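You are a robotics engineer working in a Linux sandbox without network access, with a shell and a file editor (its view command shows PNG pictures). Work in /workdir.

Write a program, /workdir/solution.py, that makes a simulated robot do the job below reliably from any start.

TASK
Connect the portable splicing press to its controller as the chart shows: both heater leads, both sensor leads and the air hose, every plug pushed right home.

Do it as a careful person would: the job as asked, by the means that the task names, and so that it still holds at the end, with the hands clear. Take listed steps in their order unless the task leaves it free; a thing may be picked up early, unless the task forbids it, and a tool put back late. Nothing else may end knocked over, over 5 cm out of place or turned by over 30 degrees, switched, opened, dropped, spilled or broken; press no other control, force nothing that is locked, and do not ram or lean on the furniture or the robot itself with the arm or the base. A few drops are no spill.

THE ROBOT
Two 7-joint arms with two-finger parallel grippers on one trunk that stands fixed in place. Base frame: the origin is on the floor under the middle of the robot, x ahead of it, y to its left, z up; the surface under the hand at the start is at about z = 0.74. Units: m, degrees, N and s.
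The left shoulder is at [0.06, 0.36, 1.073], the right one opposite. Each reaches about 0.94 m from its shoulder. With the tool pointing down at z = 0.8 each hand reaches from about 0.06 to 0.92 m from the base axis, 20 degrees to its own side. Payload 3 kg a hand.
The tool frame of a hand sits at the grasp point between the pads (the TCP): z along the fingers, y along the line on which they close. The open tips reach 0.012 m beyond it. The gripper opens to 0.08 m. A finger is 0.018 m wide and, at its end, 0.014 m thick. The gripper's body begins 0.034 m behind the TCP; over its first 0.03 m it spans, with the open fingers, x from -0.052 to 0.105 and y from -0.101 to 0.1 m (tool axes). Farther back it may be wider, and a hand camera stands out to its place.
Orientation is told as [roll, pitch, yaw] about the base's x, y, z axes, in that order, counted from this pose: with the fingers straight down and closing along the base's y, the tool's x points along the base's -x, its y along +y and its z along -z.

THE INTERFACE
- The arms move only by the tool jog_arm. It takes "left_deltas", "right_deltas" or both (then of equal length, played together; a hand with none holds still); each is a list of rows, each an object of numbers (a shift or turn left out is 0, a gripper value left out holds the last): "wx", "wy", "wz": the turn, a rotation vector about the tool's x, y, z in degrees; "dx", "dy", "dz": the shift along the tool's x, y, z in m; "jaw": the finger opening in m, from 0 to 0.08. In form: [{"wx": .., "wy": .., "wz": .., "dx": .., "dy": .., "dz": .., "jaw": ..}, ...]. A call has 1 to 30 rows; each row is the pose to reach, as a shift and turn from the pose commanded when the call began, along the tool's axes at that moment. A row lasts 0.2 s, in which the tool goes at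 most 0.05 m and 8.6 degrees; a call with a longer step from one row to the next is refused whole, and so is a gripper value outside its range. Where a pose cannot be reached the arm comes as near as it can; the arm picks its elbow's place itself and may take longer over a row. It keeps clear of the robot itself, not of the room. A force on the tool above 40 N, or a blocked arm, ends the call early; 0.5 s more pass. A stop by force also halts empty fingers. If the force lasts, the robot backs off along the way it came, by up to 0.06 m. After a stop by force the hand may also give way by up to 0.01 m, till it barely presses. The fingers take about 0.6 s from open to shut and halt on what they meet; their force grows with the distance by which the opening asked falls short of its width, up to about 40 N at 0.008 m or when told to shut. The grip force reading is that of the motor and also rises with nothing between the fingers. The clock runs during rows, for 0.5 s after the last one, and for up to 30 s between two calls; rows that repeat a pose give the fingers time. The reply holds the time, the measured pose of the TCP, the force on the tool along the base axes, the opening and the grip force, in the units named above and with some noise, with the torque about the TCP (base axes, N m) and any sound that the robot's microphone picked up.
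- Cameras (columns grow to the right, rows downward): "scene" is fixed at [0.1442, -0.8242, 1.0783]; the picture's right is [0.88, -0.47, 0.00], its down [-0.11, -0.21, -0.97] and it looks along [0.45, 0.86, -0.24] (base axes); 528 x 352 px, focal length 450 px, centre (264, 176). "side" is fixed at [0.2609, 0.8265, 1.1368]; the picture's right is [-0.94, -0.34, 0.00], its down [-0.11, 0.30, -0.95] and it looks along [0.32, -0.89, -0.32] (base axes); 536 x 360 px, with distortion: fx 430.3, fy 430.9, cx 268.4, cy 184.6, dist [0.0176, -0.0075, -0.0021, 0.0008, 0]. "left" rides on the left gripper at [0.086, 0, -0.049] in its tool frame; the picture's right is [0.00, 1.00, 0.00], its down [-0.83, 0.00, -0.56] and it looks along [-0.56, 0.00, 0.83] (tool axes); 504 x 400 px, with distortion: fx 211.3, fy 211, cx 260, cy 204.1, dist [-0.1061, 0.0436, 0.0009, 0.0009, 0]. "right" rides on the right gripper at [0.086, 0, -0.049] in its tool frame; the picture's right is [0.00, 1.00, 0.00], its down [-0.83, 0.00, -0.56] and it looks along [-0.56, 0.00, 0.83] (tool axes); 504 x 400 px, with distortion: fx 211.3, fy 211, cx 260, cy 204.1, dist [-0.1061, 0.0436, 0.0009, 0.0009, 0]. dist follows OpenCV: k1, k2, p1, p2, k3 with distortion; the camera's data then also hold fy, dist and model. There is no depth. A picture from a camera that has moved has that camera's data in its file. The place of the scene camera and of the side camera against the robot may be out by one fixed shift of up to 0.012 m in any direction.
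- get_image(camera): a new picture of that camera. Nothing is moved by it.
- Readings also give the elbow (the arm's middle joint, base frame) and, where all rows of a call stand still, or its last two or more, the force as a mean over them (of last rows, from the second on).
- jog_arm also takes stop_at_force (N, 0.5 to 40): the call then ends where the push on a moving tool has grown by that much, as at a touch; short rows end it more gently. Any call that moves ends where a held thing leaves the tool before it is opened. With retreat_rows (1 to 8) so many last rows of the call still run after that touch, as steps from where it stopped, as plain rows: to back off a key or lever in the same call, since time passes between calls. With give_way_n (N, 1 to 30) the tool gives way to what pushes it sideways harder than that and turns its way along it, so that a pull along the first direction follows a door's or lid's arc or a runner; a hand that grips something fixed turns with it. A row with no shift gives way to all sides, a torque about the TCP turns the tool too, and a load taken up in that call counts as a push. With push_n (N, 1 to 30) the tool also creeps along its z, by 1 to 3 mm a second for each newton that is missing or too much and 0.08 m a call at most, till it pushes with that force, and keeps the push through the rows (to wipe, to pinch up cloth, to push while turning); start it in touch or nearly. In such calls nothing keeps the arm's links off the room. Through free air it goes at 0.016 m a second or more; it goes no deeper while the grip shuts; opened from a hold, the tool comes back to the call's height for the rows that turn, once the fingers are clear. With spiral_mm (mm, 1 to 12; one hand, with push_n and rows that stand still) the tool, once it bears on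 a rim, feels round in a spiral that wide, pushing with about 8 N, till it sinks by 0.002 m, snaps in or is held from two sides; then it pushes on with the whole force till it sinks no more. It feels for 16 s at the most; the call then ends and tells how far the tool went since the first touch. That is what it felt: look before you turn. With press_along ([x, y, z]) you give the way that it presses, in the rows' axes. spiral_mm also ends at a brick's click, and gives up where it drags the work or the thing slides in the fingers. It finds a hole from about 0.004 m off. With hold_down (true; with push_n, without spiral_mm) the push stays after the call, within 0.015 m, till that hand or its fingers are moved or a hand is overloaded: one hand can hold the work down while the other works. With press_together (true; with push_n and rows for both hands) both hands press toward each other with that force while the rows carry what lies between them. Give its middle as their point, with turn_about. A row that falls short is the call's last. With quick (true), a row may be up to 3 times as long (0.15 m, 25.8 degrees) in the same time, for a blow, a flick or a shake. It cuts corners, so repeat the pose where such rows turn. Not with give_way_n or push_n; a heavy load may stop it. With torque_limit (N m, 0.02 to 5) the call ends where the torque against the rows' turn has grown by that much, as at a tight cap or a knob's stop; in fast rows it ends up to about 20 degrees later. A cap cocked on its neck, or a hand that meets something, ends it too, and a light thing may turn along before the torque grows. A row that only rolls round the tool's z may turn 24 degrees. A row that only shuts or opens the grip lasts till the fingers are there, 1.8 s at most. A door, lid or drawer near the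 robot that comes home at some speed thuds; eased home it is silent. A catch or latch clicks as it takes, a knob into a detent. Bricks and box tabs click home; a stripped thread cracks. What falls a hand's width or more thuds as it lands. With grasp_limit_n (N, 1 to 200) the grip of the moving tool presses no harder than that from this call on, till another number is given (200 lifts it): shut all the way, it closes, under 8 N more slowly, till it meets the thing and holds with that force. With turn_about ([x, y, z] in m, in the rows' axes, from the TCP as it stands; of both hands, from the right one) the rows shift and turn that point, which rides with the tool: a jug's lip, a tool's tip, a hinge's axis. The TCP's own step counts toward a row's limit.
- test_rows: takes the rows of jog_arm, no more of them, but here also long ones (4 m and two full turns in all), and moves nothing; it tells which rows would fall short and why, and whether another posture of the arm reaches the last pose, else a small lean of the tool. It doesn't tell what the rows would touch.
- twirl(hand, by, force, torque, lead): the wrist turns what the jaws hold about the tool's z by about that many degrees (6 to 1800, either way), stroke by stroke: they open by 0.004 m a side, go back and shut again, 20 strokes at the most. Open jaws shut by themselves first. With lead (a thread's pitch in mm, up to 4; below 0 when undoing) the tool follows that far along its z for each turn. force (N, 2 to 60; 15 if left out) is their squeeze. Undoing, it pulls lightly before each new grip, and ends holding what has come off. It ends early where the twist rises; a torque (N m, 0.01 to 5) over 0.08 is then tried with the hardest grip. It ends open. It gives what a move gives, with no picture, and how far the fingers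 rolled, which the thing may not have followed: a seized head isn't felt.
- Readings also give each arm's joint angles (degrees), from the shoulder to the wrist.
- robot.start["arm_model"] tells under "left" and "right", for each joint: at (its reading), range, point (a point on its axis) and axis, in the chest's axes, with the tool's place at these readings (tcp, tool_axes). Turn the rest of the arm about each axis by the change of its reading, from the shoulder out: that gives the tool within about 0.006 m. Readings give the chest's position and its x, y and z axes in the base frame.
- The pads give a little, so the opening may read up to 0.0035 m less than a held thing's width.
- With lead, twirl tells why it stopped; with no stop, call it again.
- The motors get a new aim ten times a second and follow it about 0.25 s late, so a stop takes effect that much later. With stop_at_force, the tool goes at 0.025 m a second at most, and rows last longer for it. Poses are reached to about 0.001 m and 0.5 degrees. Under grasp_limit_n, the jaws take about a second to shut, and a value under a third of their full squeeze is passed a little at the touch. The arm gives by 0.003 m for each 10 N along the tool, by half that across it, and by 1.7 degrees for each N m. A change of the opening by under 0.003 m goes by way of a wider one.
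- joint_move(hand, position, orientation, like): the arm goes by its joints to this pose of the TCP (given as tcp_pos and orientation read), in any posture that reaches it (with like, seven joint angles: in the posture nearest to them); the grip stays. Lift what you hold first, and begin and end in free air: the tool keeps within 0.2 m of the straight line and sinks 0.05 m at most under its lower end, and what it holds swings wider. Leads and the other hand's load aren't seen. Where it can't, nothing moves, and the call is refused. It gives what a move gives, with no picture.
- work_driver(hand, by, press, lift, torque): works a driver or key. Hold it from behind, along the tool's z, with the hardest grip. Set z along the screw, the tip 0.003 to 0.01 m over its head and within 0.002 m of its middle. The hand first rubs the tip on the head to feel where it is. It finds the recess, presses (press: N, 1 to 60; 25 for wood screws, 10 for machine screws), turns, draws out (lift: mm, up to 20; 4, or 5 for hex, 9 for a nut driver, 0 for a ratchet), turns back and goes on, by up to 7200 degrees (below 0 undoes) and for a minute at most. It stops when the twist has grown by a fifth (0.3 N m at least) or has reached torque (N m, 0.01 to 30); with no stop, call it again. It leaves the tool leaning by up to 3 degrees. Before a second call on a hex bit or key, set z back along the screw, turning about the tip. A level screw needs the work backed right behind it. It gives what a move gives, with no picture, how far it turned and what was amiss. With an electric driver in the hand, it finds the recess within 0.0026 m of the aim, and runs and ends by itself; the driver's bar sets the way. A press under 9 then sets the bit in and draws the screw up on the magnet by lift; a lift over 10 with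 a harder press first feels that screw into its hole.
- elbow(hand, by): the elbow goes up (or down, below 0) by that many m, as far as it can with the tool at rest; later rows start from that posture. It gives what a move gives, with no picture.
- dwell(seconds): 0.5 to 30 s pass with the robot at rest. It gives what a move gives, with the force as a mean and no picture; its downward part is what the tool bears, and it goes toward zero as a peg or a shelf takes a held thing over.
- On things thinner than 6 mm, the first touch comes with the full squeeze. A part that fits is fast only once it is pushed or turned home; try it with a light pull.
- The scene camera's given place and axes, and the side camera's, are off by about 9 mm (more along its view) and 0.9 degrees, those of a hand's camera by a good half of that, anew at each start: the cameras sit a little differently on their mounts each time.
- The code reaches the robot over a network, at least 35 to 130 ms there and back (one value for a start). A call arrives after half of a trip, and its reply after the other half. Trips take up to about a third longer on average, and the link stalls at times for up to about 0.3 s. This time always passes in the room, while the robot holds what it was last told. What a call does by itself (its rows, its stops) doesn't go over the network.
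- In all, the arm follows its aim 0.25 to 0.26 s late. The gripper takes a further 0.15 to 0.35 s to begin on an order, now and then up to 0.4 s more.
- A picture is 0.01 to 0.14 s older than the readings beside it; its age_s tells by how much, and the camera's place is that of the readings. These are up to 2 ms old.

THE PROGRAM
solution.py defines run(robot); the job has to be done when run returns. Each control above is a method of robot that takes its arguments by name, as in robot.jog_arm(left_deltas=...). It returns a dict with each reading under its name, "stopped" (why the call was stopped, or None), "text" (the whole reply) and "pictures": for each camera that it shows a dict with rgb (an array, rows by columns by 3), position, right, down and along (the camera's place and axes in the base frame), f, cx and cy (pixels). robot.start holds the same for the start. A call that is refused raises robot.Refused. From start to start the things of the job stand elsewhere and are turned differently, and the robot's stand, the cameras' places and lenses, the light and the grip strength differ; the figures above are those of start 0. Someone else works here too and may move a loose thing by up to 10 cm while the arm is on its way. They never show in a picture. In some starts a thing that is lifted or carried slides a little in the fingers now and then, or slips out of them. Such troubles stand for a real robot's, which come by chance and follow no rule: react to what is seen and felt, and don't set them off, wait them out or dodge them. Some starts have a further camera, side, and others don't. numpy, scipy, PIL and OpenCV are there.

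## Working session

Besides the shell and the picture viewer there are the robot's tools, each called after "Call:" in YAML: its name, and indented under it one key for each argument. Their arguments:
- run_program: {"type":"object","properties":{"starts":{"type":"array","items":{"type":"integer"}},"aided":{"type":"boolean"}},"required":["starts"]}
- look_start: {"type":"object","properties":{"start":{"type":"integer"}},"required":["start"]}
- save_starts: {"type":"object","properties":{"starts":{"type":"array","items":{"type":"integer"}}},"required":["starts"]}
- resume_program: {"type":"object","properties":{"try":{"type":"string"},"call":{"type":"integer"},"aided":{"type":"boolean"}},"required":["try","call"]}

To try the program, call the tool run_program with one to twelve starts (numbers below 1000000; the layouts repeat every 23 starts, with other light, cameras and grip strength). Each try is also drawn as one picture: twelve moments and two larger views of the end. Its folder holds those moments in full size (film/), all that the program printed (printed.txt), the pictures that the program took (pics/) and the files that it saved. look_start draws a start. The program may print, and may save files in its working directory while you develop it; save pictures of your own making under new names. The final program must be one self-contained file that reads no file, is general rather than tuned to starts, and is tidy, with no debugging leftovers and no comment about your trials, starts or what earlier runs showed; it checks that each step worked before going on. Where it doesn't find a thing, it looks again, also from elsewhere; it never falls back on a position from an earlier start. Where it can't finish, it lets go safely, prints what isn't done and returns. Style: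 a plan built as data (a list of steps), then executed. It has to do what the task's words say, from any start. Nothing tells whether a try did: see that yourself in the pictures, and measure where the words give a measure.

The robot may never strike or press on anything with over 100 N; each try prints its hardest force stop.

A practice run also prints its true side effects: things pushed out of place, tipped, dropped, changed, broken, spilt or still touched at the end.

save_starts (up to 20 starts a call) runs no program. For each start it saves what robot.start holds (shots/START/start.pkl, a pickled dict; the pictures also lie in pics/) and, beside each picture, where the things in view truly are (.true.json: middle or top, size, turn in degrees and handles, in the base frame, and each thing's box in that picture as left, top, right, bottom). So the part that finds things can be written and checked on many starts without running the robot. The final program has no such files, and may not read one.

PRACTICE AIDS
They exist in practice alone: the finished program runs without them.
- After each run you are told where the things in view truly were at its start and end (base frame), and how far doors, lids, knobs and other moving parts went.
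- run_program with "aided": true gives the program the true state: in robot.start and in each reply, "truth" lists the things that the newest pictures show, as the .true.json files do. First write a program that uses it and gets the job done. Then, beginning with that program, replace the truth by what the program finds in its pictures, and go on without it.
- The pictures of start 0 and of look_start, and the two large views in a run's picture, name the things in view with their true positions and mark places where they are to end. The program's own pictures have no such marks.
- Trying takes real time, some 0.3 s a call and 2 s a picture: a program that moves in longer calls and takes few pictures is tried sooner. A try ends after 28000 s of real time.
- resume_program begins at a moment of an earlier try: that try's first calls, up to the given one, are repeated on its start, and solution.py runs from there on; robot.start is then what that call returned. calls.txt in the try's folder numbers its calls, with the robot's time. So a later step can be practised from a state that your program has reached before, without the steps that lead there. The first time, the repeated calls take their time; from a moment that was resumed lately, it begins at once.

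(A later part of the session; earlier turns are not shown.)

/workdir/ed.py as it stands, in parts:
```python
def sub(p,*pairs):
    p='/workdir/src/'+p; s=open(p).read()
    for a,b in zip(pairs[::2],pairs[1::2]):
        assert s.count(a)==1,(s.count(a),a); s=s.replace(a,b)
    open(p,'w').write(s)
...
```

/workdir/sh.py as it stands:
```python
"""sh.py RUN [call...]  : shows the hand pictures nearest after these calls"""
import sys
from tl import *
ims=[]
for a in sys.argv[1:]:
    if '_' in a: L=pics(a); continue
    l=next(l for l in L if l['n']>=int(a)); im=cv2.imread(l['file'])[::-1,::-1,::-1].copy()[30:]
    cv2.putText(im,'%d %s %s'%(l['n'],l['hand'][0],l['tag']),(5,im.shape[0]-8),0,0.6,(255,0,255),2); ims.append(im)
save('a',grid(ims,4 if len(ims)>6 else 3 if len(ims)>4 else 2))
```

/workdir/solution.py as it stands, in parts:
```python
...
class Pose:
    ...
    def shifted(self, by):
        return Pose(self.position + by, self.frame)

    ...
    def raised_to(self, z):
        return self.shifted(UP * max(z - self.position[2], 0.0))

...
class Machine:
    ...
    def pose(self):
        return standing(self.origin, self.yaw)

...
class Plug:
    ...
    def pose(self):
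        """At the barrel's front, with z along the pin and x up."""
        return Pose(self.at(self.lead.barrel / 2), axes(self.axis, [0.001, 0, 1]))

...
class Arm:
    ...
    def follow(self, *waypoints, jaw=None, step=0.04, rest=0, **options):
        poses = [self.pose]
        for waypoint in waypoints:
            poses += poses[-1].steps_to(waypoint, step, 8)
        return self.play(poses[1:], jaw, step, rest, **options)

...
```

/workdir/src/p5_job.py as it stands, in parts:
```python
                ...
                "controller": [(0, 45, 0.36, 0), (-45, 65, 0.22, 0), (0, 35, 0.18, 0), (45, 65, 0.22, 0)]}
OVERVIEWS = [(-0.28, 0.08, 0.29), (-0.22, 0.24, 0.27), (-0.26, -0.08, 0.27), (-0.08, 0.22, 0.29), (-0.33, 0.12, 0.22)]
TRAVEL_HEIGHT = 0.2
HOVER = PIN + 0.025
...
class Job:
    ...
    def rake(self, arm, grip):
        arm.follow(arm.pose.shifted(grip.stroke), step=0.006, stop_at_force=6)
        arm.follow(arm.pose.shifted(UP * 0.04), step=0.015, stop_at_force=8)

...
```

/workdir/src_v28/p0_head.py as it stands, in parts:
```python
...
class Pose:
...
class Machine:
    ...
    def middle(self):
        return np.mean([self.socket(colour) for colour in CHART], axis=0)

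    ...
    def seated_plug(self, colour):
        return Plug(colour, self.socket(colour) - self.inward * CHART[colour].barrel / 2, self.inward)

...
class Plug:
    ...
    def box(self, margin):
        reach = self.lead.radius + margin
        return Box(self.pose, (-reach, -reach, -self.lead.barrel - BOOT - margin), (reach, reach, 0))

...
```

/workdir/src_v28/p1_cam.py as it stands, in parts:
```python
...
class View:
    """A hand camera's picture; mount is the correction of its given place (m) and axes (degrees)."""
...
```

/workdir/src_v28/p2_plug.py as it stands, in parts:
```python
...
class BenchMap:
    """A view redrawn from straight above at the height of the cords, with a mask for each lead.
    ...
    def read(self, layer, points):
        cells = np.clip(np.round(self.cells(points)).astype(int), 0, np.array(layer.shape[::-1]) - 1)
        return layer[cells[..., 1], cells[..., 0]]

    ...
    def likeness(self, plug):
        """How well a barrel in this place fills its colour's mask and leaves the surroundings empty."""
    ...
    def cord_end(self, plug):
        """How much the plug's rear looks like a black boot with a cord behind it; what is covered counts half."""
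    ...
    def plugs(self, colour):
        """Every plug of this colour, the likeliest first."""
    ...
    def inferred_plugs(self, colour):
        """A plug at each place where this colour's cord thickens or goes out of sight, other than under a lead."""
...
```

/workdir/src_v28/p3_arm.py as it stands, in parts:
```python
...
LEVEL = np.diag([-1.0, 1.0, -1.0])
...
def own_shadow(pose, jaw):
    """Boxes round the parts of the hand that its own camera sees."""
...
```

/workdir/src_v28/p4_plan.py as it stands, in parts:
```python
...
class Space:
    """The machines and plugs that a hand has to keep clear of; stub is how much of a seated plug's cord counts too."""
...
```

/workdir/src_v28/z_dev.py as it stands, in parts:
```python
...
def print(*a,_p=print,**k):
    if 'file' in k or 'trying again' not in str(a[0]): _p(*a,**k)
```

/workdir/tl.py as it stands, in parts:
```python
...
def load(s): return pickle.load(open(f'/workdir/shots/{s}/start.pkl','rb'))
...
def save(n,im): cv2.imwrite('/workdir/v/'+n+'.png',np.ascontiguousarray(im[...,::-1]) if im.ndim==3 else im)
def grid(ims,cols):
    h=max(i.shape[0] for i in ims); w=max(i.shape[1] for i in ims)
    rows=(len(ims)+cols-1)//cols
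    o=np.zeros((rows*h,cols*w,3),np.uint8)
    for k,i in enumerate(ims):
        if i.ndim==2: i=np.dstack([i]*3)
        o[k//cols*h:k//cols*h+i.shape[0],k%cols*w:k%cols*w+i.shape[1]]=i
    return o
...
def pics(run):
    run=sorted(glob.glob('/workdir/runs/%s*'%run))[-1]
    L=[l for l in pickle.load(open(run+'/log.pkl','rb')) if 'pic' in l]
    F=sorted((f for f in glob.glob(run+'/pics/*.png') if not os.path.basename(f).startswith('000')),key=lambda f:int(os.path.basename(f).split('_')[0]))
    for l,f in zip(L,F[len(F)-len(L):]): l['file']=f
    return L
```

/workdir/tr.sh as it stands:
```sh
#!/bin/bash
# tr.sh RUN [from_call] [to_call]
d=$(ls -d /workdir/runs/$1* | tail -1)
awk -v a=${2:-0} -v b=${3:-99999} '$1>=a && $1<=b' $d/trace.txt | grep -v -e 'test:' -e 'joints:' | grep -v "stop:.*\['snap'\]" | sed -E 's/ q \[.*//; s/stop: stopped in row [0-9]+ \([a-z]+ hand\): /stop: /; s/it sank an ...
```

View /workdir/v/a.png

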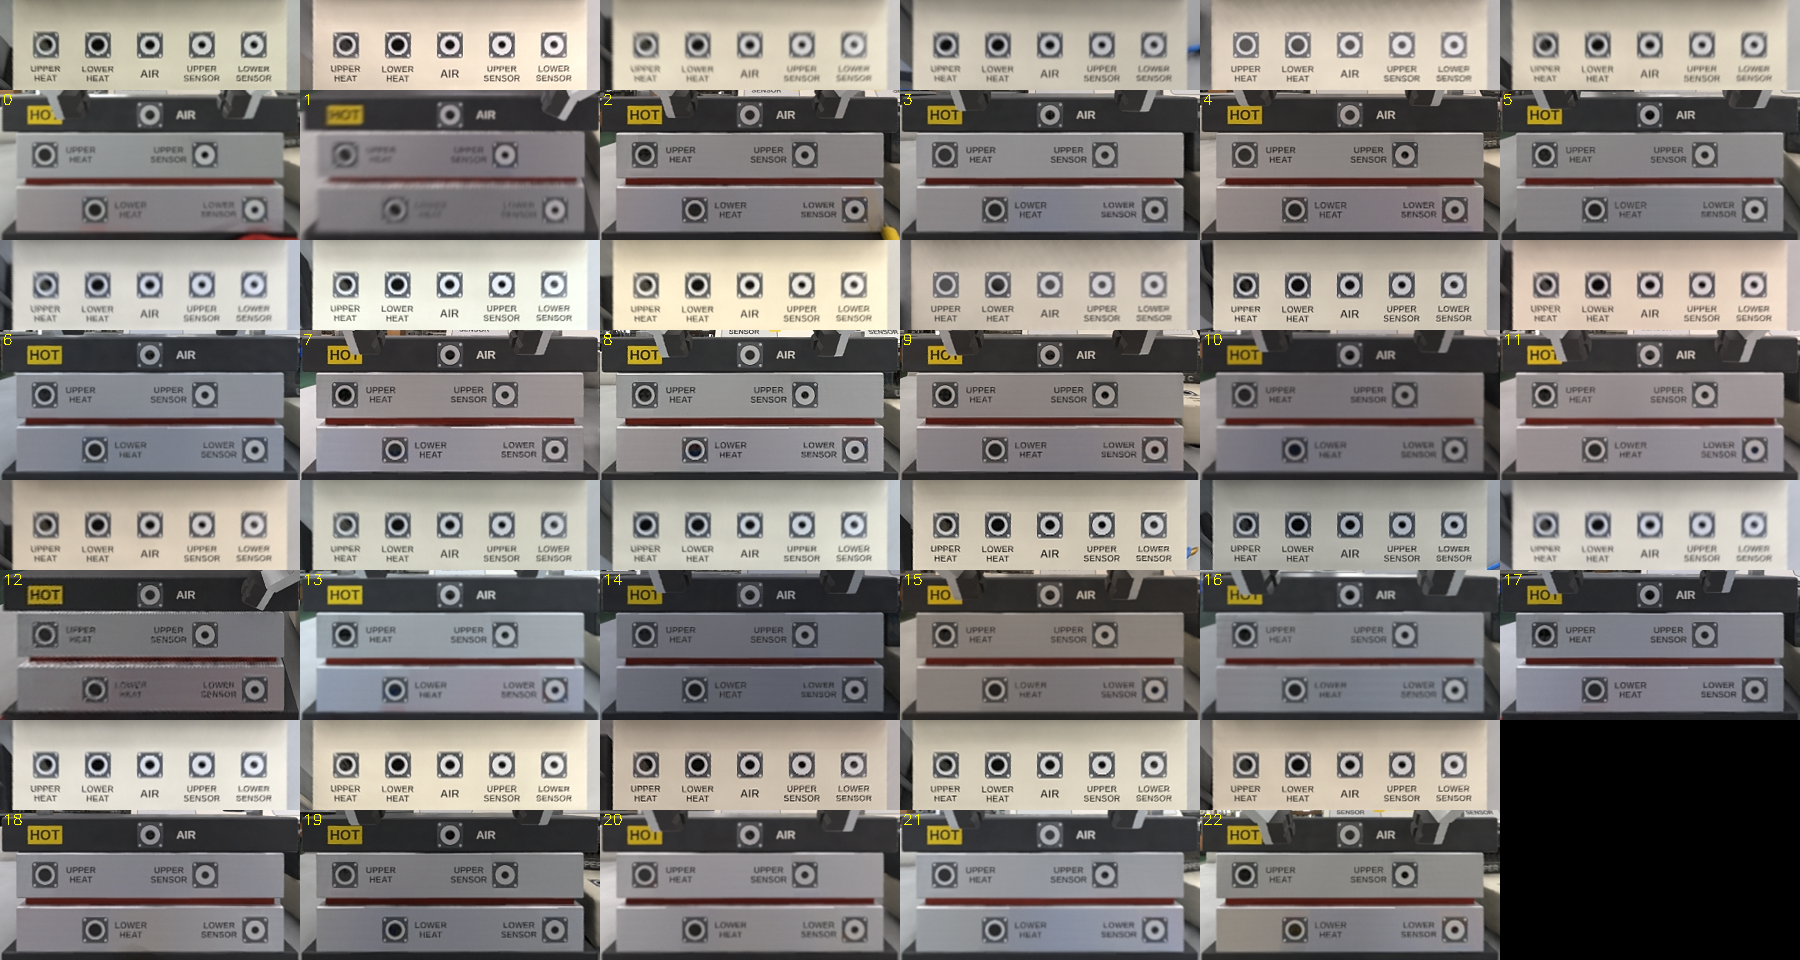

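```bash
cd /workdir && f() { ./tr.sh "$@" | cut -c1-170 | grep -v "lifted\|mouth\|lined"; echo ---; }; f 028_start102 281 305; sed -n 293,298p runs/028_start102/calls.txt; grep " 296 " runs/028_start102/trace.txt | cut -c1-250; f 028_start107 142 290; f 028_start103 267 400; f 028_start110 28 140; f 028_start98 370 420
```

```text
281 STEP 16 connect controller black
290 grip black [0.55,-0.194] -87 SWEEP 3 r0.0 t2 face 3 skew -90 lean 0 jaw 0 cost 0.8 [(90,0)]
296 stop: the force on the tool passed its limit at 40 N (the readings are from after the [] [0.5672,-0.2409,0.7524] [0.5,0.1,-0.7]
297 raked [0.566,-0.24,0.791]
---
293 600.1 s jog_arm
294 601.1 s jog_arm
295 602.9 s jog_arm
296 604.4 s jog_arm
297 606.6 s jog_arm
298 619.3 s jog_arm
 296  604.4    stop: stopped in row 4 (right hand): the force on the tool passed its limit at 40 N (the readings are from after the [] [0.5672, -0.2409, 0.7524] [0.5, 0.1, -0.7]
142 STEP 8 connect press black
152 grip blue [0.632,0.198] 121 r8.0 t2 face -29 skew 30 lean 30 jaw 46 cost 2.7 [(90,0)]
158 picked firm=False w 14.8 [13.5,0.3,2.0]
162 stop: touch [] [0.5964,0.1924,0.8045] [2.0,-4.3,-2.0]
162 TROUBLE travel the hand met something on its way
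171 ALOFT None
178 grip blue [0.603,0.192] 122 r8.0 t2 face -6 skew 52 lean 18 jaw 73 cost 3.5 [(90,0)]
185 picked firm=False w 28.9 [8.4,11.1,5.4]
188 stop: touch [] [0.5843,0.1887,0.7844] [1.6,-5.7,-1.3]
188 TROUBLE travel the hand met something on its way
199 grip black [0.489,0.411] 88 firm r10.0 t5 face 88 skew 0 lean 30 jaw 33 cost 0.0 [(90,0)]
204 picked firm=True w 19.0 [-19.2,0.1,21.8]
212 insert True [0.2,-0.7,-0.7] w 19.0
214 STEP 10 connect press blue
223 grip blue [0.598,0.19] 124 r8.0 t2 face -4 skew 52 lean 18 jaw 73 cost 5.1 [(93,1)]
231 picked firm=False w 29.2 [8.6,11.3,5.4]
235 stop: touch [] [0.5818,0.186,0.8039] [0.2,1.2,-0.5]
235 TROUBLE travel the hand met something on its way
244 ALOFT None
251 grip blue [0.589,0.201] 126 PITCH 8 z6 r8.0 t11 face -39 skew 15 lean 30 jaw 35 cost 3.3 [(95,5)]
257 picked firm=False w 14.1 [14.2,1.0,4.3]
262 stop: touch [] [0.5233,0.1563,0.7688] [-0.2,-0.8,1.3]
264 laid [0.523,0.156] face -117
275 grip blue [0.517,0.174] 81 firm r8.0 t3 face 81 skew 0 lean 30 jaw 29 cost -0.8 [(90,0)]
283 picked firm=True w 14.5 [-16.1,-0.2,20.5]
---
267 STEP 16 connect controller black
268 stop: touch [] [0.7438,-0.1067,0.9072] [1.0,-2.7,-4.2]
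268 TROUBLE travel the hand met something on its way
268 SLIPOUT 0
271 stop: touch [] [0.7432,-0.1064,0.9028] [0.4,-1.4,-3.3]
272 stop: touch [] [0.7441,-0.1087,0.9149] [1.1,-0.9,-2.0]
272 TROUBLE travel the hand met something on its way
272 SLIPOUT 0.03
275 stop: touch [] [0.7393,-0.0807,0.8867] [2.3,-3.4,-2.7]
276 stop: touch [] [0.7407,-0.0865,0.9075] [2.1,-2.0,-4.0]
276 TROUBLE travel the hand met something on its way
276 SLIPOUT -0.03
288 grip black [0.676,-0.285] -87 firm r10.0 t5 face 123 skew 30 lean -39 jaw 52 cost 2.1 [(90,0)]
294 picked firm=True w 18.7 [10.7,-0.0,21.6]
303 insert True [0.8,0.8,-4.1] w 18.3
305 STEP 18 connect controller blue
314 grip blue [0.687,-0.218] -103 PITCH -15 z3 r8.0 t5 face 47 skew -30 lean 30 jaw 46 cost 2.9 [(72,3)]
321 picked firm=False w 14.4 [14.2,0.8,5.9]
327 laid [0.603,-0.261] face 56
336 grip blue [0.616,-0.229] -116 PITCH -9 z2 firm r8.0 t5 face 64 skew 0 lean -30 jaw 29 cost -0.4 [(82,2)]
343 picked firm=True w 14.5 [11.7,0.0,20.5]
349 insert True [1.2,0.6,-0.4] w 14.5
351 STEP 20 connect controller green
368 ALOFT None
368 TROUBLE find_plug the green lead was not found
385 ALOFT None
392 grip green [0.484,-0.222] -54 firm r7.0 t2 face 96 skew -30 lean -39 jaw 45 cost 0.6 [(90,0)]
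399 picked firm=True w 12.7 [11.0,1.1,21.5]
---
28 STEP 4 connect press yellow
38 grip yellow [0.666,0.138] 60 r2.2 t1 face 17 skew -43 lean 30 jaw 40 cost 4.8 [(90,0)]
46 TROUBLE pick the fingers missed the yellow plug
57 ALOFT None
64 grip yellow [0.641,0.155] 62 r7.0 t2 face 10 skew -52 lean 30 jaw 70 cost 3.7 [(90,0)]
72 picked firm=False w 28.2 [-6.3,10.0,14.0]
78 laid [0.476,0.156] face 35
88 grip yellow [0.476,0.161] 115 r7.0 t2 face -35 skew 30 lean 0 jaw 43 cost 2.4 [(90,0)]
95 picked firm=False w 12.5 [15.0,0.7,6.6]
101 laid [0.48,0.197] face -92
111 grip yellow [0.483,0.198] 105 r7.0 t2 face -75 skew -0 lean 30 jaw 25 cost 2.4 [(90,0)]
118 picked firm=False w 12.4 [14.1,-1.2,4.3]
124 laid [0.416,0.222] face -107
134 grip yellow [0.414,0.22] 83 firm r7.0 t2 face 73 skew -10 lean 30 jaw 32 cost -1.5 [(90,0)]
---
370 STEP 22 connect controller yellow
379 grip yellow [0.537,-0.339] -98 firm r7.0 t2 face 82 skew 0 lean -39 jaw 27 cost 0.0 [(90,0)]
385 picked firm=True w 12.6 [9.9,0.0,21.1]
394 insert True [0.3,0.1,0.7] w 12.6
396 STEP 24 inspect controller
398 TROUBLE travel the arm fell short of its goal
401 seated 10
401 STEP 25 inspect press
404 seated 10
404 STEP 70 park left
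405 STEP 71 park right
406 END
---
```

```bash
cd /workdir && python - <<'E'
import pickle,glob
for d in sorted(glob.glob('runs/02[48]_start*')):
    L=pickle.load(open(d+'/log.pkl','rb')); st=[l for l in L if l.get('step')==3][0]
    print(d[5:].replace('_start',':'),'%.1f'%((st['machines']['press'][0][2]-0.74)*1e3),end='; ')
E
cat tl.py; python sh.py 028_start103 352 354 356 370 386 389
```

```text
024:100 -0.8; 024:44 0.2; 024:50 -0.4; 024:70 -0.1; 024:72 -0.1; 024:73 -0.2; 024:78 -0.5; 024:81 0.5; 024:85 0.0; 024:88 -0.1; 024:91 -0.3; 024:94 -0.2; 028:102 -0.2; 028:103 -0.3; 028:105 -0.3; 028:106 -0.1; 028:107 -0.6; 028:109 0.2; 028:110 -0.1; 028:112 -0.5; 028:95 -0.1; 028:97 -0.0; 028:98 0.3; 028:99 0.3; import pickle, json, numpy as np, cv2, glob, os
def load(s): return pickle.load(open(f'/workdir/shots/{s}/start.pkl','rb'))
def truth(s):
    out={}
    for f in glob.glob(f'/workdir/shots/{s}/pics/*.true.json'):
        for t in json.load(open(f))['things']:
            out[(t['name'],tuple(t['centre']))]=t
    return list(out.values())
def up(im,k): return cv2.resize(im,None,fx=k,fy=k,interpolation=cv2.INTER_CUBIC)
def save(n,im): cv2.imwrite('/workdir/v/'+n+'.png',np.ascontiguousarray(im[...,::-1]) if im.ndim==3 else im)
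def grid(ims,cols):
    h=max(i.shape[0] for i in ims); w=max(i.shape[1] for i in ims)
    rows=(len(ims)+cols-1)//cols
    o=np.zeros((rows*h,cols*w,3),np.uint8)
    for k,i in enumerate(ims):
        if i.ndim==2: i=np.dstack([i]*3)
        o[k//cols*h:k//cols*h+i.shape[0],k%cols*w:k%cols*w+i.shape[1]]=i
    return o
class Cam:
    def __init__(s,p):
        s.rgb=p['rgb']; s.o=np.array(p['position'],float)
        from scipy.spatial.transform import Rotation as Rot
        s.R=Rot.from_matrix(np.column_stack([p['right'],p['down'],p['along']])).as_matrix()
        s.K=np.array([[p['f'],0,p['cx']],[0,p.get('fy',p['f']),p['cy']],[0,0,1.]]); s.d=np.array(p.get('dist',np.zeros(5)),float)
    def proj(s,P):
        c=(np.asarray(P,float)-s.o)@s.R; x=c[...,0]/c[...,2]; y=c[...,1]/c[...,2]; r=x*x+y*y
        k1,k2,p1,p2,k3=s.d; g=1+r*(k1+r*(k2+r*k3))
        return np.stack([s.K[0,0]*(x*g+2*p1*x*y+p2*(r+2*x*x))+s.K[0,2],s.K[1,1]*(y*g+p1*(r+2*y*y)+2*p2*x*y)+s.K[1,2]],-1)
    def ray(s,uv):
        n=cv2.undistortPointsIter(np.asarray(uv,float).reshape(-1,1,2),s.K,s.d,None,None,(3,30,1e-9)).reshape(-1,2)
        v=np.c_[n,np.ones(len(n))]@s.R.T
        return v/np.linalg.norm(v,axis=1,keepdims=True)
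    def ortho(s,o,u,v,w,h,res):
        a,b=np.meshgrid((np.arange(w)-(w-1)/2)*res,(np.arange(h)-(h-1)/2)*res)
        m=s.proj(np.array(o)+a[...,None]*np.array(u)+b[...,None]*np.array(v)).astype(np.float32)
        return cv2.remap(s.rgb,m[...,0],m[...,1],cv2.INTER_CUBIC)
def ruler(im,step):
    im=im.copy(); h,w=im.shape[:2]
    for k in range(-100,100):
        x=int(round((w-1)/2+k*step)); y=int(round((h-1)/2+k*step))
        L=20 if k%5==0 else 8
        cv2.line(im,(x,0),(x,L),(255,0,255)); cv2.line(im,(0,y),(L,y),(255,0,255))
    return im
def pics(run):
    run=sorted(glob.glob('/workdir/runs/%s*'%run))[-1]
    L=[l for l in pickle.load(open(run+'/log.pkl','rb')) if 'pic' in l]
    F=sorted((f for f in glob.glob(run+'/pics/*.png') if not os.path.basename(f).startswith('000')),key=lambda f:int(os.path.basename(f).split('_')[0]))
    for l,f in zip(L,F[len(F)-len(L):]): l['file']=f
    return L
```

View /workdir/v/a.png

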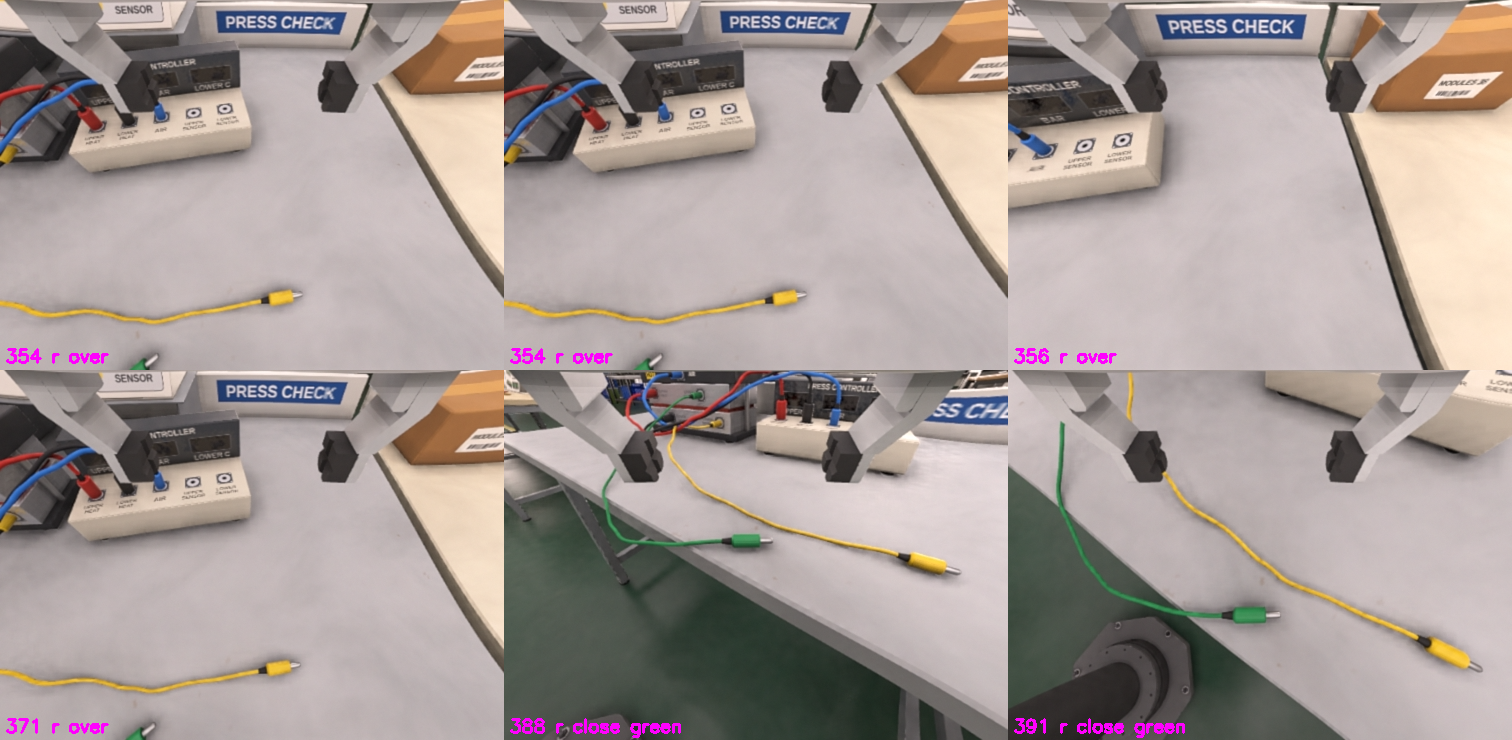

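```bash
cd /workdir && cat t_pl.py | head -30; cat > t_ov.py <<'E'
import sys,glob
from tl import pics,save,grid
exec(''.join(open(f).read() for f in sorted(glob.glob('/workdir/src/p[0-9]_*.py'))))
run,a,b,colour=sys.argv[1],int(sys.argv[2]),int(sys.argv[3]),sys.argv[4]
ims=[]
for l in pics(run):
    if not(a<=l['n']<=b) or l['tag']!='over': continue
    ms={n:Machine(n,np.array(o),y) for n,(o,y) in l['machines'].items()}
    h=l['hand']; rd=l['read']; pose=Pose(np.array(rd[h+'_tcp_pos']),Rotation.from_euler('xyz',rd[h+'_orientation'],degrees=True).as_matrix()@LEVEL)
    v=View(dict(l['pic'],rgb=cv2.imread(l['file'])[...,::-1].copy()),h,np.array(l['mounts'][h]),own_shadow(pose,rd[h+'_gripper_width']))
    sp=Space(list(ms.values()),[ms[n].seated_plug(c) for n,c in l['seated']])
    top=BenchMap(v,v.eye+[0.19,0,0],(0.56,0.72),0.001,sp.bench,sp.boxes+[p.box(0.004) for p in sp.seated])
    P=top.plugs(colour); print(l['n'],v.eye.round(3),[(p.middle.round(3),round(top.likeness(p),2),round(top.cord_end(p),2)) for p in P],len(top.inferred_plugs(colour)),[t['centre'] for t in l['truth'] if t['name'].startswith(colour) and 'plug' in t['name']])
    im=np.dstack([top.seen*80+top.top*80]*3).astype(np.uint8); im[top.masks[colour]]=(0,255,0)
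    ims.append(np.vstack([cv2.resize(im.transpose(1,0,2)[::-1,::-1],(504,392)),v.rgb[::-1,::-1]]))
save('a',grid(ims[:5],5)[::, ::])
E
python t_ov.py 028_start103 352 386 green
```

```text
"""t_pl.py RUN:call ... replans the grip logged at that call"""
from dev import *
ims=[]
for a in sys.argv[1:]:
    run,call,colour=a.split(':'); P=tl.pics(run); call=int(call)
    close=[l for l in P if l['n']<=call and l['tag'].startswith('close')][-1]['n']; over=[l for l in P if l['n']<=call and l['tag']=='over'][-1]['n']
    j,v,l=revive(run,over); top=j.map(v,v.eye+[0.19,0,0],(0.56,0.72),0.001); name='press' if l['hand']=='left' else 'controller'
    p=j.own_end(top,name,colour); loose=j.loose_plugs(top,p)
    j,v,l=revive(run,close); near=j.map(v,p.middle,(0.3,0.3),0.0006); p=nearest(near.plugs(colour),p,0.03)
    class A:
        def reaches(s,*a): return True
    t=time.process_time(); g=j.choose_grip(A(),near,p,name,loose,[],True); t=time.process_time()-t
    print(a,'firm'*g.firm,'stroke',g.stroke,'r %.1f face %.0f tips %.0f cost %.1f'%(g.radius*1e3,g.facing,g.tips*1e3,g.cost),'%.1fs'%t)
    rect=lambda c,w,h:np.array([c+heading(g.facing)*x*w+heading(g.facing+90)*y*h for x,y in((1,1),(1,-1),(-1,-1),(-1,1),(1,1))])
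    c=np.r_[g.pose.position[:2],near.corner[2]]; lines=[rect(c+heading(g.facing+90)*s*(g.jaw/2+0.007),0.009,0.007) for s in(1,-1)]
    if g.stroke is not None: lines.append(np.array([c,c+g.stroke]))
    anchors=[o.tail for o in j.space().seated if o.colour==colour]
    t=time.process_time(); R=resting_places(top,p,j.machines[name],anchors[0] if anchors else None,0); print('   places',len(R),R and (R[0].middle,round(bearing(R[0].axis))),'%.1fs'%(time.process_time()-t))
    ims.append(draw(near,[p]+R[:1],lines))
cv2.imwrite('v/a.png',tl.grid(ims,4)[...,::-1])
354 [ 0.547 -0.335  1.034] [] 0 [[0.739, 0.094, 0.84], [0.486, -0.222, 0.747]]
356 [ 0.637 -0.48   1.014] [] 0 [[0.739, 0.094, 0.84], [0.486, -0.222, 0.747]]
358 [ 0.537 -0.173  1.014] [] 0 [[0.739, 0.094, 0.84], [0.486, -0.222, 0.747]]
360 [ 0.77  -0.437  1.034] [] 0 [[0.739, 0.094, 0.84], [0.486, -0.222, 0.747]]
362 [ 0.506 -0.383  0.963] [] 0 [[0.739, 0.094, 0.84], [0.486, -0.222, 0.747]]
371 [ 0.548 -0.337  1.034] [] 0 [[0.739, 0.094, 0.84], [0.486, -0.222, 0.747]]
373 [ 0.636 -0.48   1.014] [] 0 [[0.739, 0.094, 0.84], [0.486, -0.222, 0.747]]
375 [ 0.538 -0.174  1.013] [] 0 [[0.739, 0.094, 0.84], [0.486, -0.222, 0.747]]
377 [ 0.769 -0.437  1.032] [] 0 [[0.739, 0.094, 0.84], [0.486, -0.222, 0.747]]
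379 [ 0.505 -0.381  0.964] [(array([ 0.484, -0.221,  0.747]), 0.73, 0.67)] 0 [[0.739, 0.094, 0.84], [0.486, -0.222, 0.747]]
```

View /workdir/v/a.png

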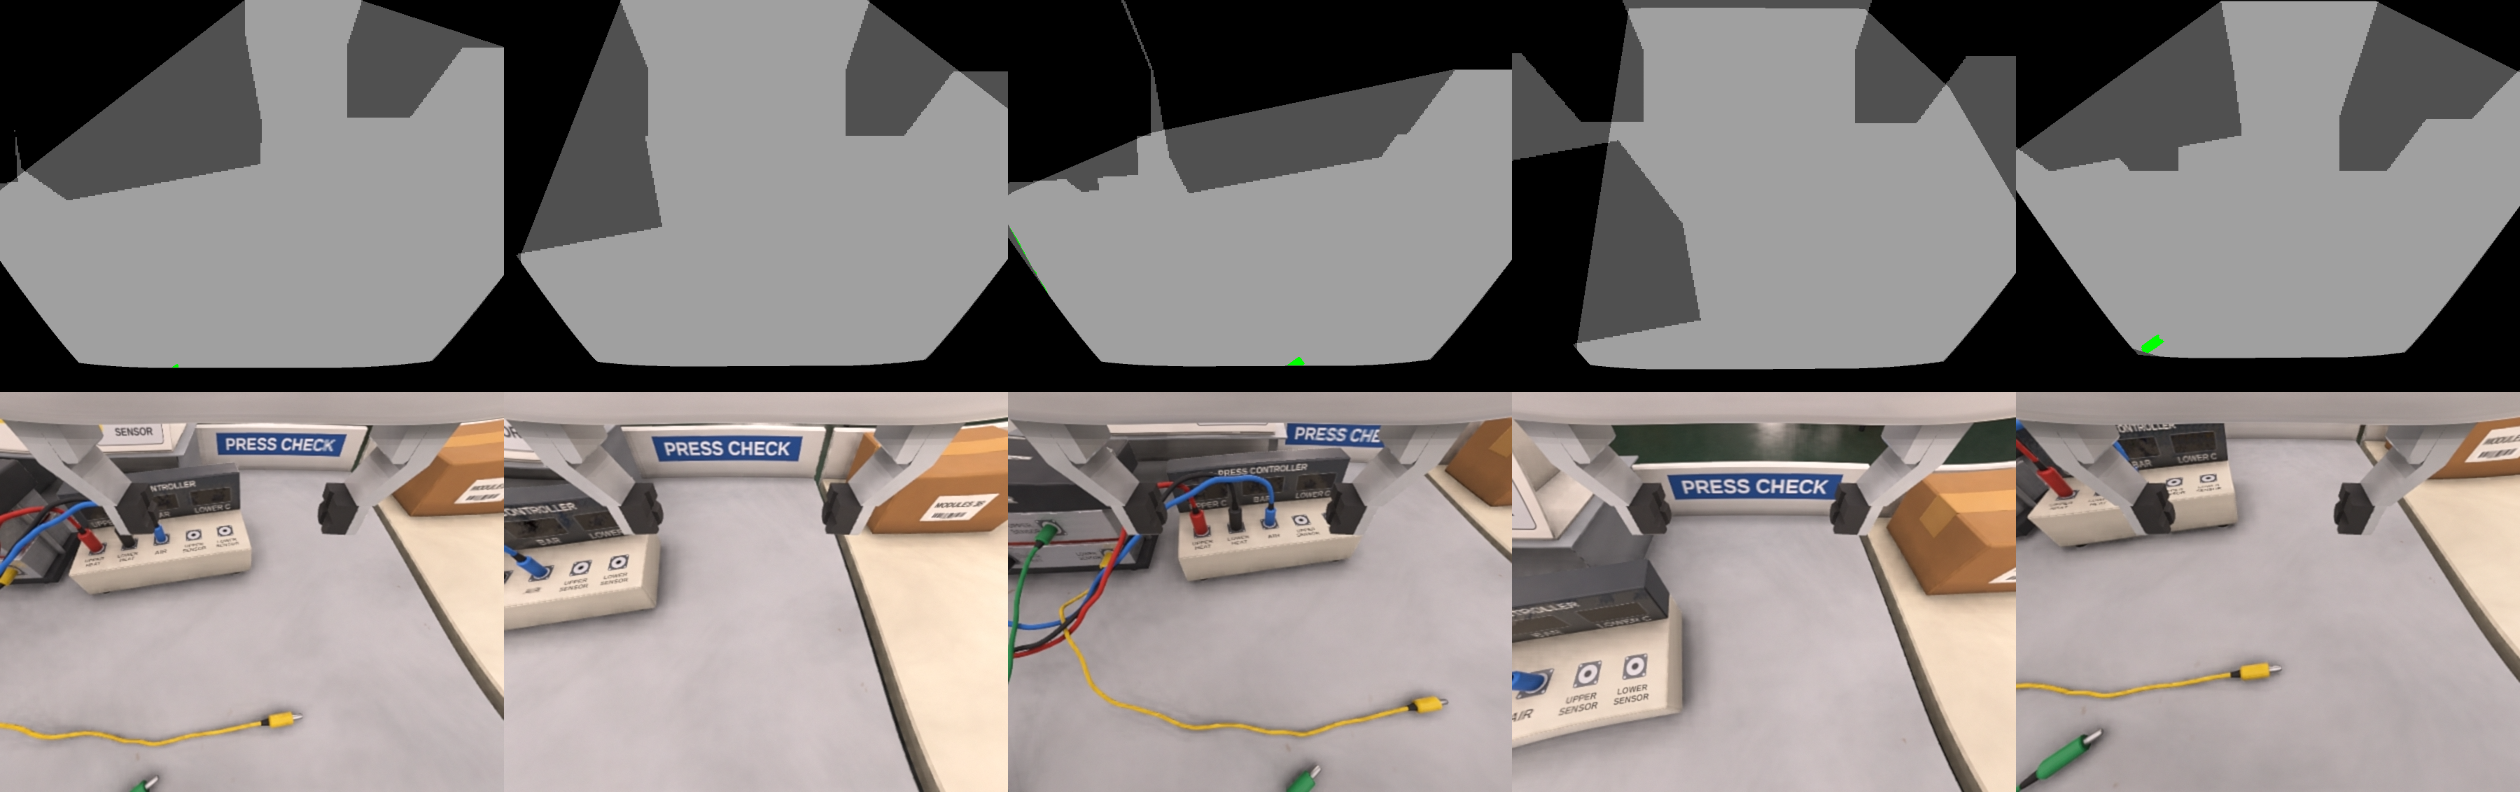

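```bash
cd /workdir && python - <<'E'
from ed import *
sub('p5_job.py','''OVERVIEWS = [(-0.28, 0.08, 0.29), (-0.22, 0.24, 0.27), (-0.26, -0.08, 0.27), (-0.08, 0.22, 0.29), (-0.33, 0.12, 0.22)]
''','''OVERVIEWS = [(-0.28, 0.08, 0.29), (-0.22, 0.24, 0.27), (-0.26, -0.08, 0.27), (-0.37, -0.03, 0.27),
             (-0.35, 0.17, 0.24), (-0.08, 0.22, 0.29)]
''','''        arm.follow(arm.pose.shifted(grip.stroke), step=0.006, stop_at_force=6)
''','''        start = arm.pose.raised_to(grip.pose.position[2])
        arm.follow(start, start.shifted(grip.stroke), step=0.006, stop_at_force=6)
''')
E
python mk.py final; wc solution.py; python -m pyflakes solution.py 2>&1 | head; awk 'length>120' solution.py | wc -l;  awk 'length>130' solution.py | wc -l; awk '{ if (length>m) m=length } END {print m}' solution.py; python - <<'E'
import ast,re
s=open('/workdir/solution.py').read(); t=ast.parse(s)
names=[n.name for n in ast.walk(t) if isinstance(n,(ast.FunctionDef,ast.ClassDef))]+[x.id for n in t.body if isinstance(n,ast.Assign) for g in n.targets for x in ast.walk(g) if isinstance(x,ast.Name)]+[a.asname or a.name for n in t.body if isinstance(n,(ast.Import,ast.ImportFrom)) for a in n.names]
print([n for n in set(names) if len(re.findall(r'\b'+n+r'\b',s))<2])
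for f in ast.walk(t):
    if isinstance(f,ast.FunctionDef):
        st={x.id for x in ast.walk(f) if isinstance(x,ast.Name) and isinstance(x.ctx,ast.Store)}|{a.arg for a in f.args.args}
        ld={x.id for x in ast.walk(f) if isinstance(x,ast.Name) and isinstance(x.ctx,ast.Load)}
        if st-ld-{'_'}: print(f.name,st-ld-{'_'})
E
grep -n "" solution.py | awk -F: 'length($0)-length($1)-1>120' | cut -c1-160
```

```text
 1754 10286 89289 solution.py
python3.13: No module named pyflakes
43
10
141
[]
sample {'self'}
loose_plugs {'self'}
rake {'self'}
holds {'self'}
put_down {'self'}
121:        return distance(self.position, other.position) < shift and np.linalg.norm(turn_of(self.frame.T @ other.frame)) < degrees
141:        return [Pose(self.position + move * k / count, turn(twist * k / count) @ self.frame) for k in range(1, count + 1)]
313:    soft = np.fft.ifft2(np.fft.fft2(face) * np.exp(-(spread[0, 0] * u * u + 2 * spread[0, 1] * u * v + spread[1, 1] * v * v) / 2))
354:    templates = [socket_template(name, colour, pitch, np.diag([0.0012, 0.0018]) ** 2) for colour in ("red", "blue", "green")]
393:        fits = (abs(np.linalg.norm(span[..., :2], axis=2) - length) < 0.008 + 0.07 * length) & (span[..., 1] > 0.7 * length)
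477:        self.masks = {colour: usable & (saturation > 0.32) & (value > 0.25) & (abs((hue - lead.hue + 180) % 360 - 180) < 20)
480:        black = cv2.morphologyEx((self.dark & (value < 0.5 * light)).astype(np.uint8), cv2.MORPH_CLOSE, disc(0.0012 / pitch))
511:        drawn = cv2.fillConvexPoly(np.zeros(window.shape, np.uint8), np.round((hull - first) * 16).astype(np.int32), 1, shift=4)
524:        boot, cord = plug.tail + np.outer([0.001, 0.003, 0.005], plug.axis), level + np.multiply.outer([0.008, 0.013, 0.018], fan)
527:                     + np.maximum(self.read(self.masks[plug.colour], cord).max(axis=1), self.read(covers, cord).mean(axis=1) / 2).mean())
584:            halves = [half[:1 + np.argmax(np.r_[self.read(depth, half[1:]) > lead.cord_radius + 0.0025, True])] for half in halves]
610:        return np.max([mask * 2 * CHART[colour].cord_radius for colour, mask in masks.items() if colour != plug.colour], axis=0)
662:    ways = [heading(a) * np.cos(dip) - UP * np.sin(dip) for a in range(0, 360, 30) for dip in np.radians([0, 25, 50, 75])]
670:                       *(replace(plug, axis=unit(plug.axis + 50 * nudge)) for nudge in nudges), key=lambda plug: sum(agreement(plug)))
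833:        """Come to this pose, high in free air, with the joints far from their ends if there is a way to that posture."""
872:            balls.append(np.c_[plug.at(np.linspace(-0.5, 0.5, 4) * (lead.barrel - lead.radius)), np.full(4, lead.radius)])
907:            ways.append([start, *(end.raised_to(level + rise).shifted([-back, 0, 0]) for end, back in zip(ends, backs)), goal])
1046:        facings = {round(wrapped(bearing(axis) + skew * way + back)) for skew in skews for way in (1, -1) for back in (0, 180)}
1062:            grips.append(Grip(Pose(plug.middle - short * frame[:, 2], frame), jaw_for(plug.lead.radius, skew, 0.015), facing,
1083:            corner = Pose(np.r_[point[:2], space.bench + tips] + past * radius * heading(facing), tool_frame(facing, lean))
1085:                              cost + (slew / 30) ** 2 + lean / 100 + (1.6 - past) / 2, stroke=-stroke * heading(facing)))
1093:        return {colour for colour, mask in top.masks.items() if np.count_nonzero(top.read(others, patch) * top.read(mask, patch)) > 30}
1097:    spots = [*product((beyond + 0.019, beyond + 0.035), (0, -0.008, -0.016)), (behind - 0.016, 0.014), (behind - 0.035, 0.014)]
1119:        staying = [other for other in space.loose if unswept(other.middle) or (other.middle - plug.middle) @ plug.axis < 0.015]
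1160:    for depth, side, slew in product(np.arange(min(0.04 + 0.6 * trailing, 0.15), 0.28, 0.01), np.arange(-0.06, 0.31, 0.02), (0, 15, 30, 45)):
1165:        if room < 0.012 or top.read(inland, line).min() < 0.05 or (anchor is not None and distance(anchor, middle) > CORD - 0.03):
1171:        found.append((8 * distance(middle, plug.middle) + strain + 80 * max(0.033 - room, 0) + 0.5 * crossed + bend / 150, laid))
1177:SEARCH_SPOTS = [(0.5, 0.18, 1.02), (0.62, 0.18, 1.02), (0.42, 0.15, 1.0), (0.72, 0.12, 1.02), (0.55, 0.3, 1.02), (0.55, 0.02, 1.02)]
1187:ORDER = {"press": ["yellow", "green", "black", "blue", "red"], "controller": ["red", "black", "blue", "green", "yellow"]}
1201:        seated = [self.machines[name].seated_plug(colour) for name, colour in sorted((self.seated | set(filled)) - {but})]
1300:        return BenchMap(view, middle, size, pitch, space.bench, space.boxes + [plug.box(0.004) for plug in space.seated])
1323:        return all(distance(other.tail, plug.middle) < CORD + 0.08 for other in self.space().seated if other.colour == plug.colour)
1343:        return plug_aloft([BenchMap(view, machine.origin, (0.7, 0.9), 0.001, space.bench, dark) for view in views], colour, spots)
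1357:        found = [(top, plug)] if plug else [(top, plug) for top in tops for plug in filter(self.tethered, top.inferred_plugs(colour))]
1484:                     if arm.reaches(down.shifted(UP * 0.03), down) and arm.reaches(ready.pose.shifted(UP * 0.1), ready.pose)), grip.pose)
1500:            if (spare and any(home.near(other, 1, 8) for other in tried)) or not arm.reaches(hover, home, home.pitched(spare)):
1518:            arm.follow(arm.pose.shifted(UP * 0.03 - heading(machine.yaw) * 0.03).pitched(-25), step=0.015, stop_at_force=8)
1534:        arm.follow(arm.pose.shifted(machine.inward * ((home.position - arm.pose.position) @ machine.inward - HOVER)), step=0.008)
1560:        return next((colour for colour, lead in CHART.items() if lead.hue and top.read(top.masks[colour], strip).sum() > 2), None)
1605:        way = self.sweep_round(arm, corner, more) if puller == name else self.draw_through(arm, corner, more, colour, held)
1643:            soon = self.space([(name, colour)]).including([other for other in self.loose_plugs(top, plug) if other.colour != colour])
1690:                 for home, gap in seatings(space, machine, colour, usual_hold(machine, colour, lean))[:5] if gap > 0.002)
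1707:        """If a plug was heard to pop, see whether it has left its socket, or else push plugs home until it snaps in again."""
```

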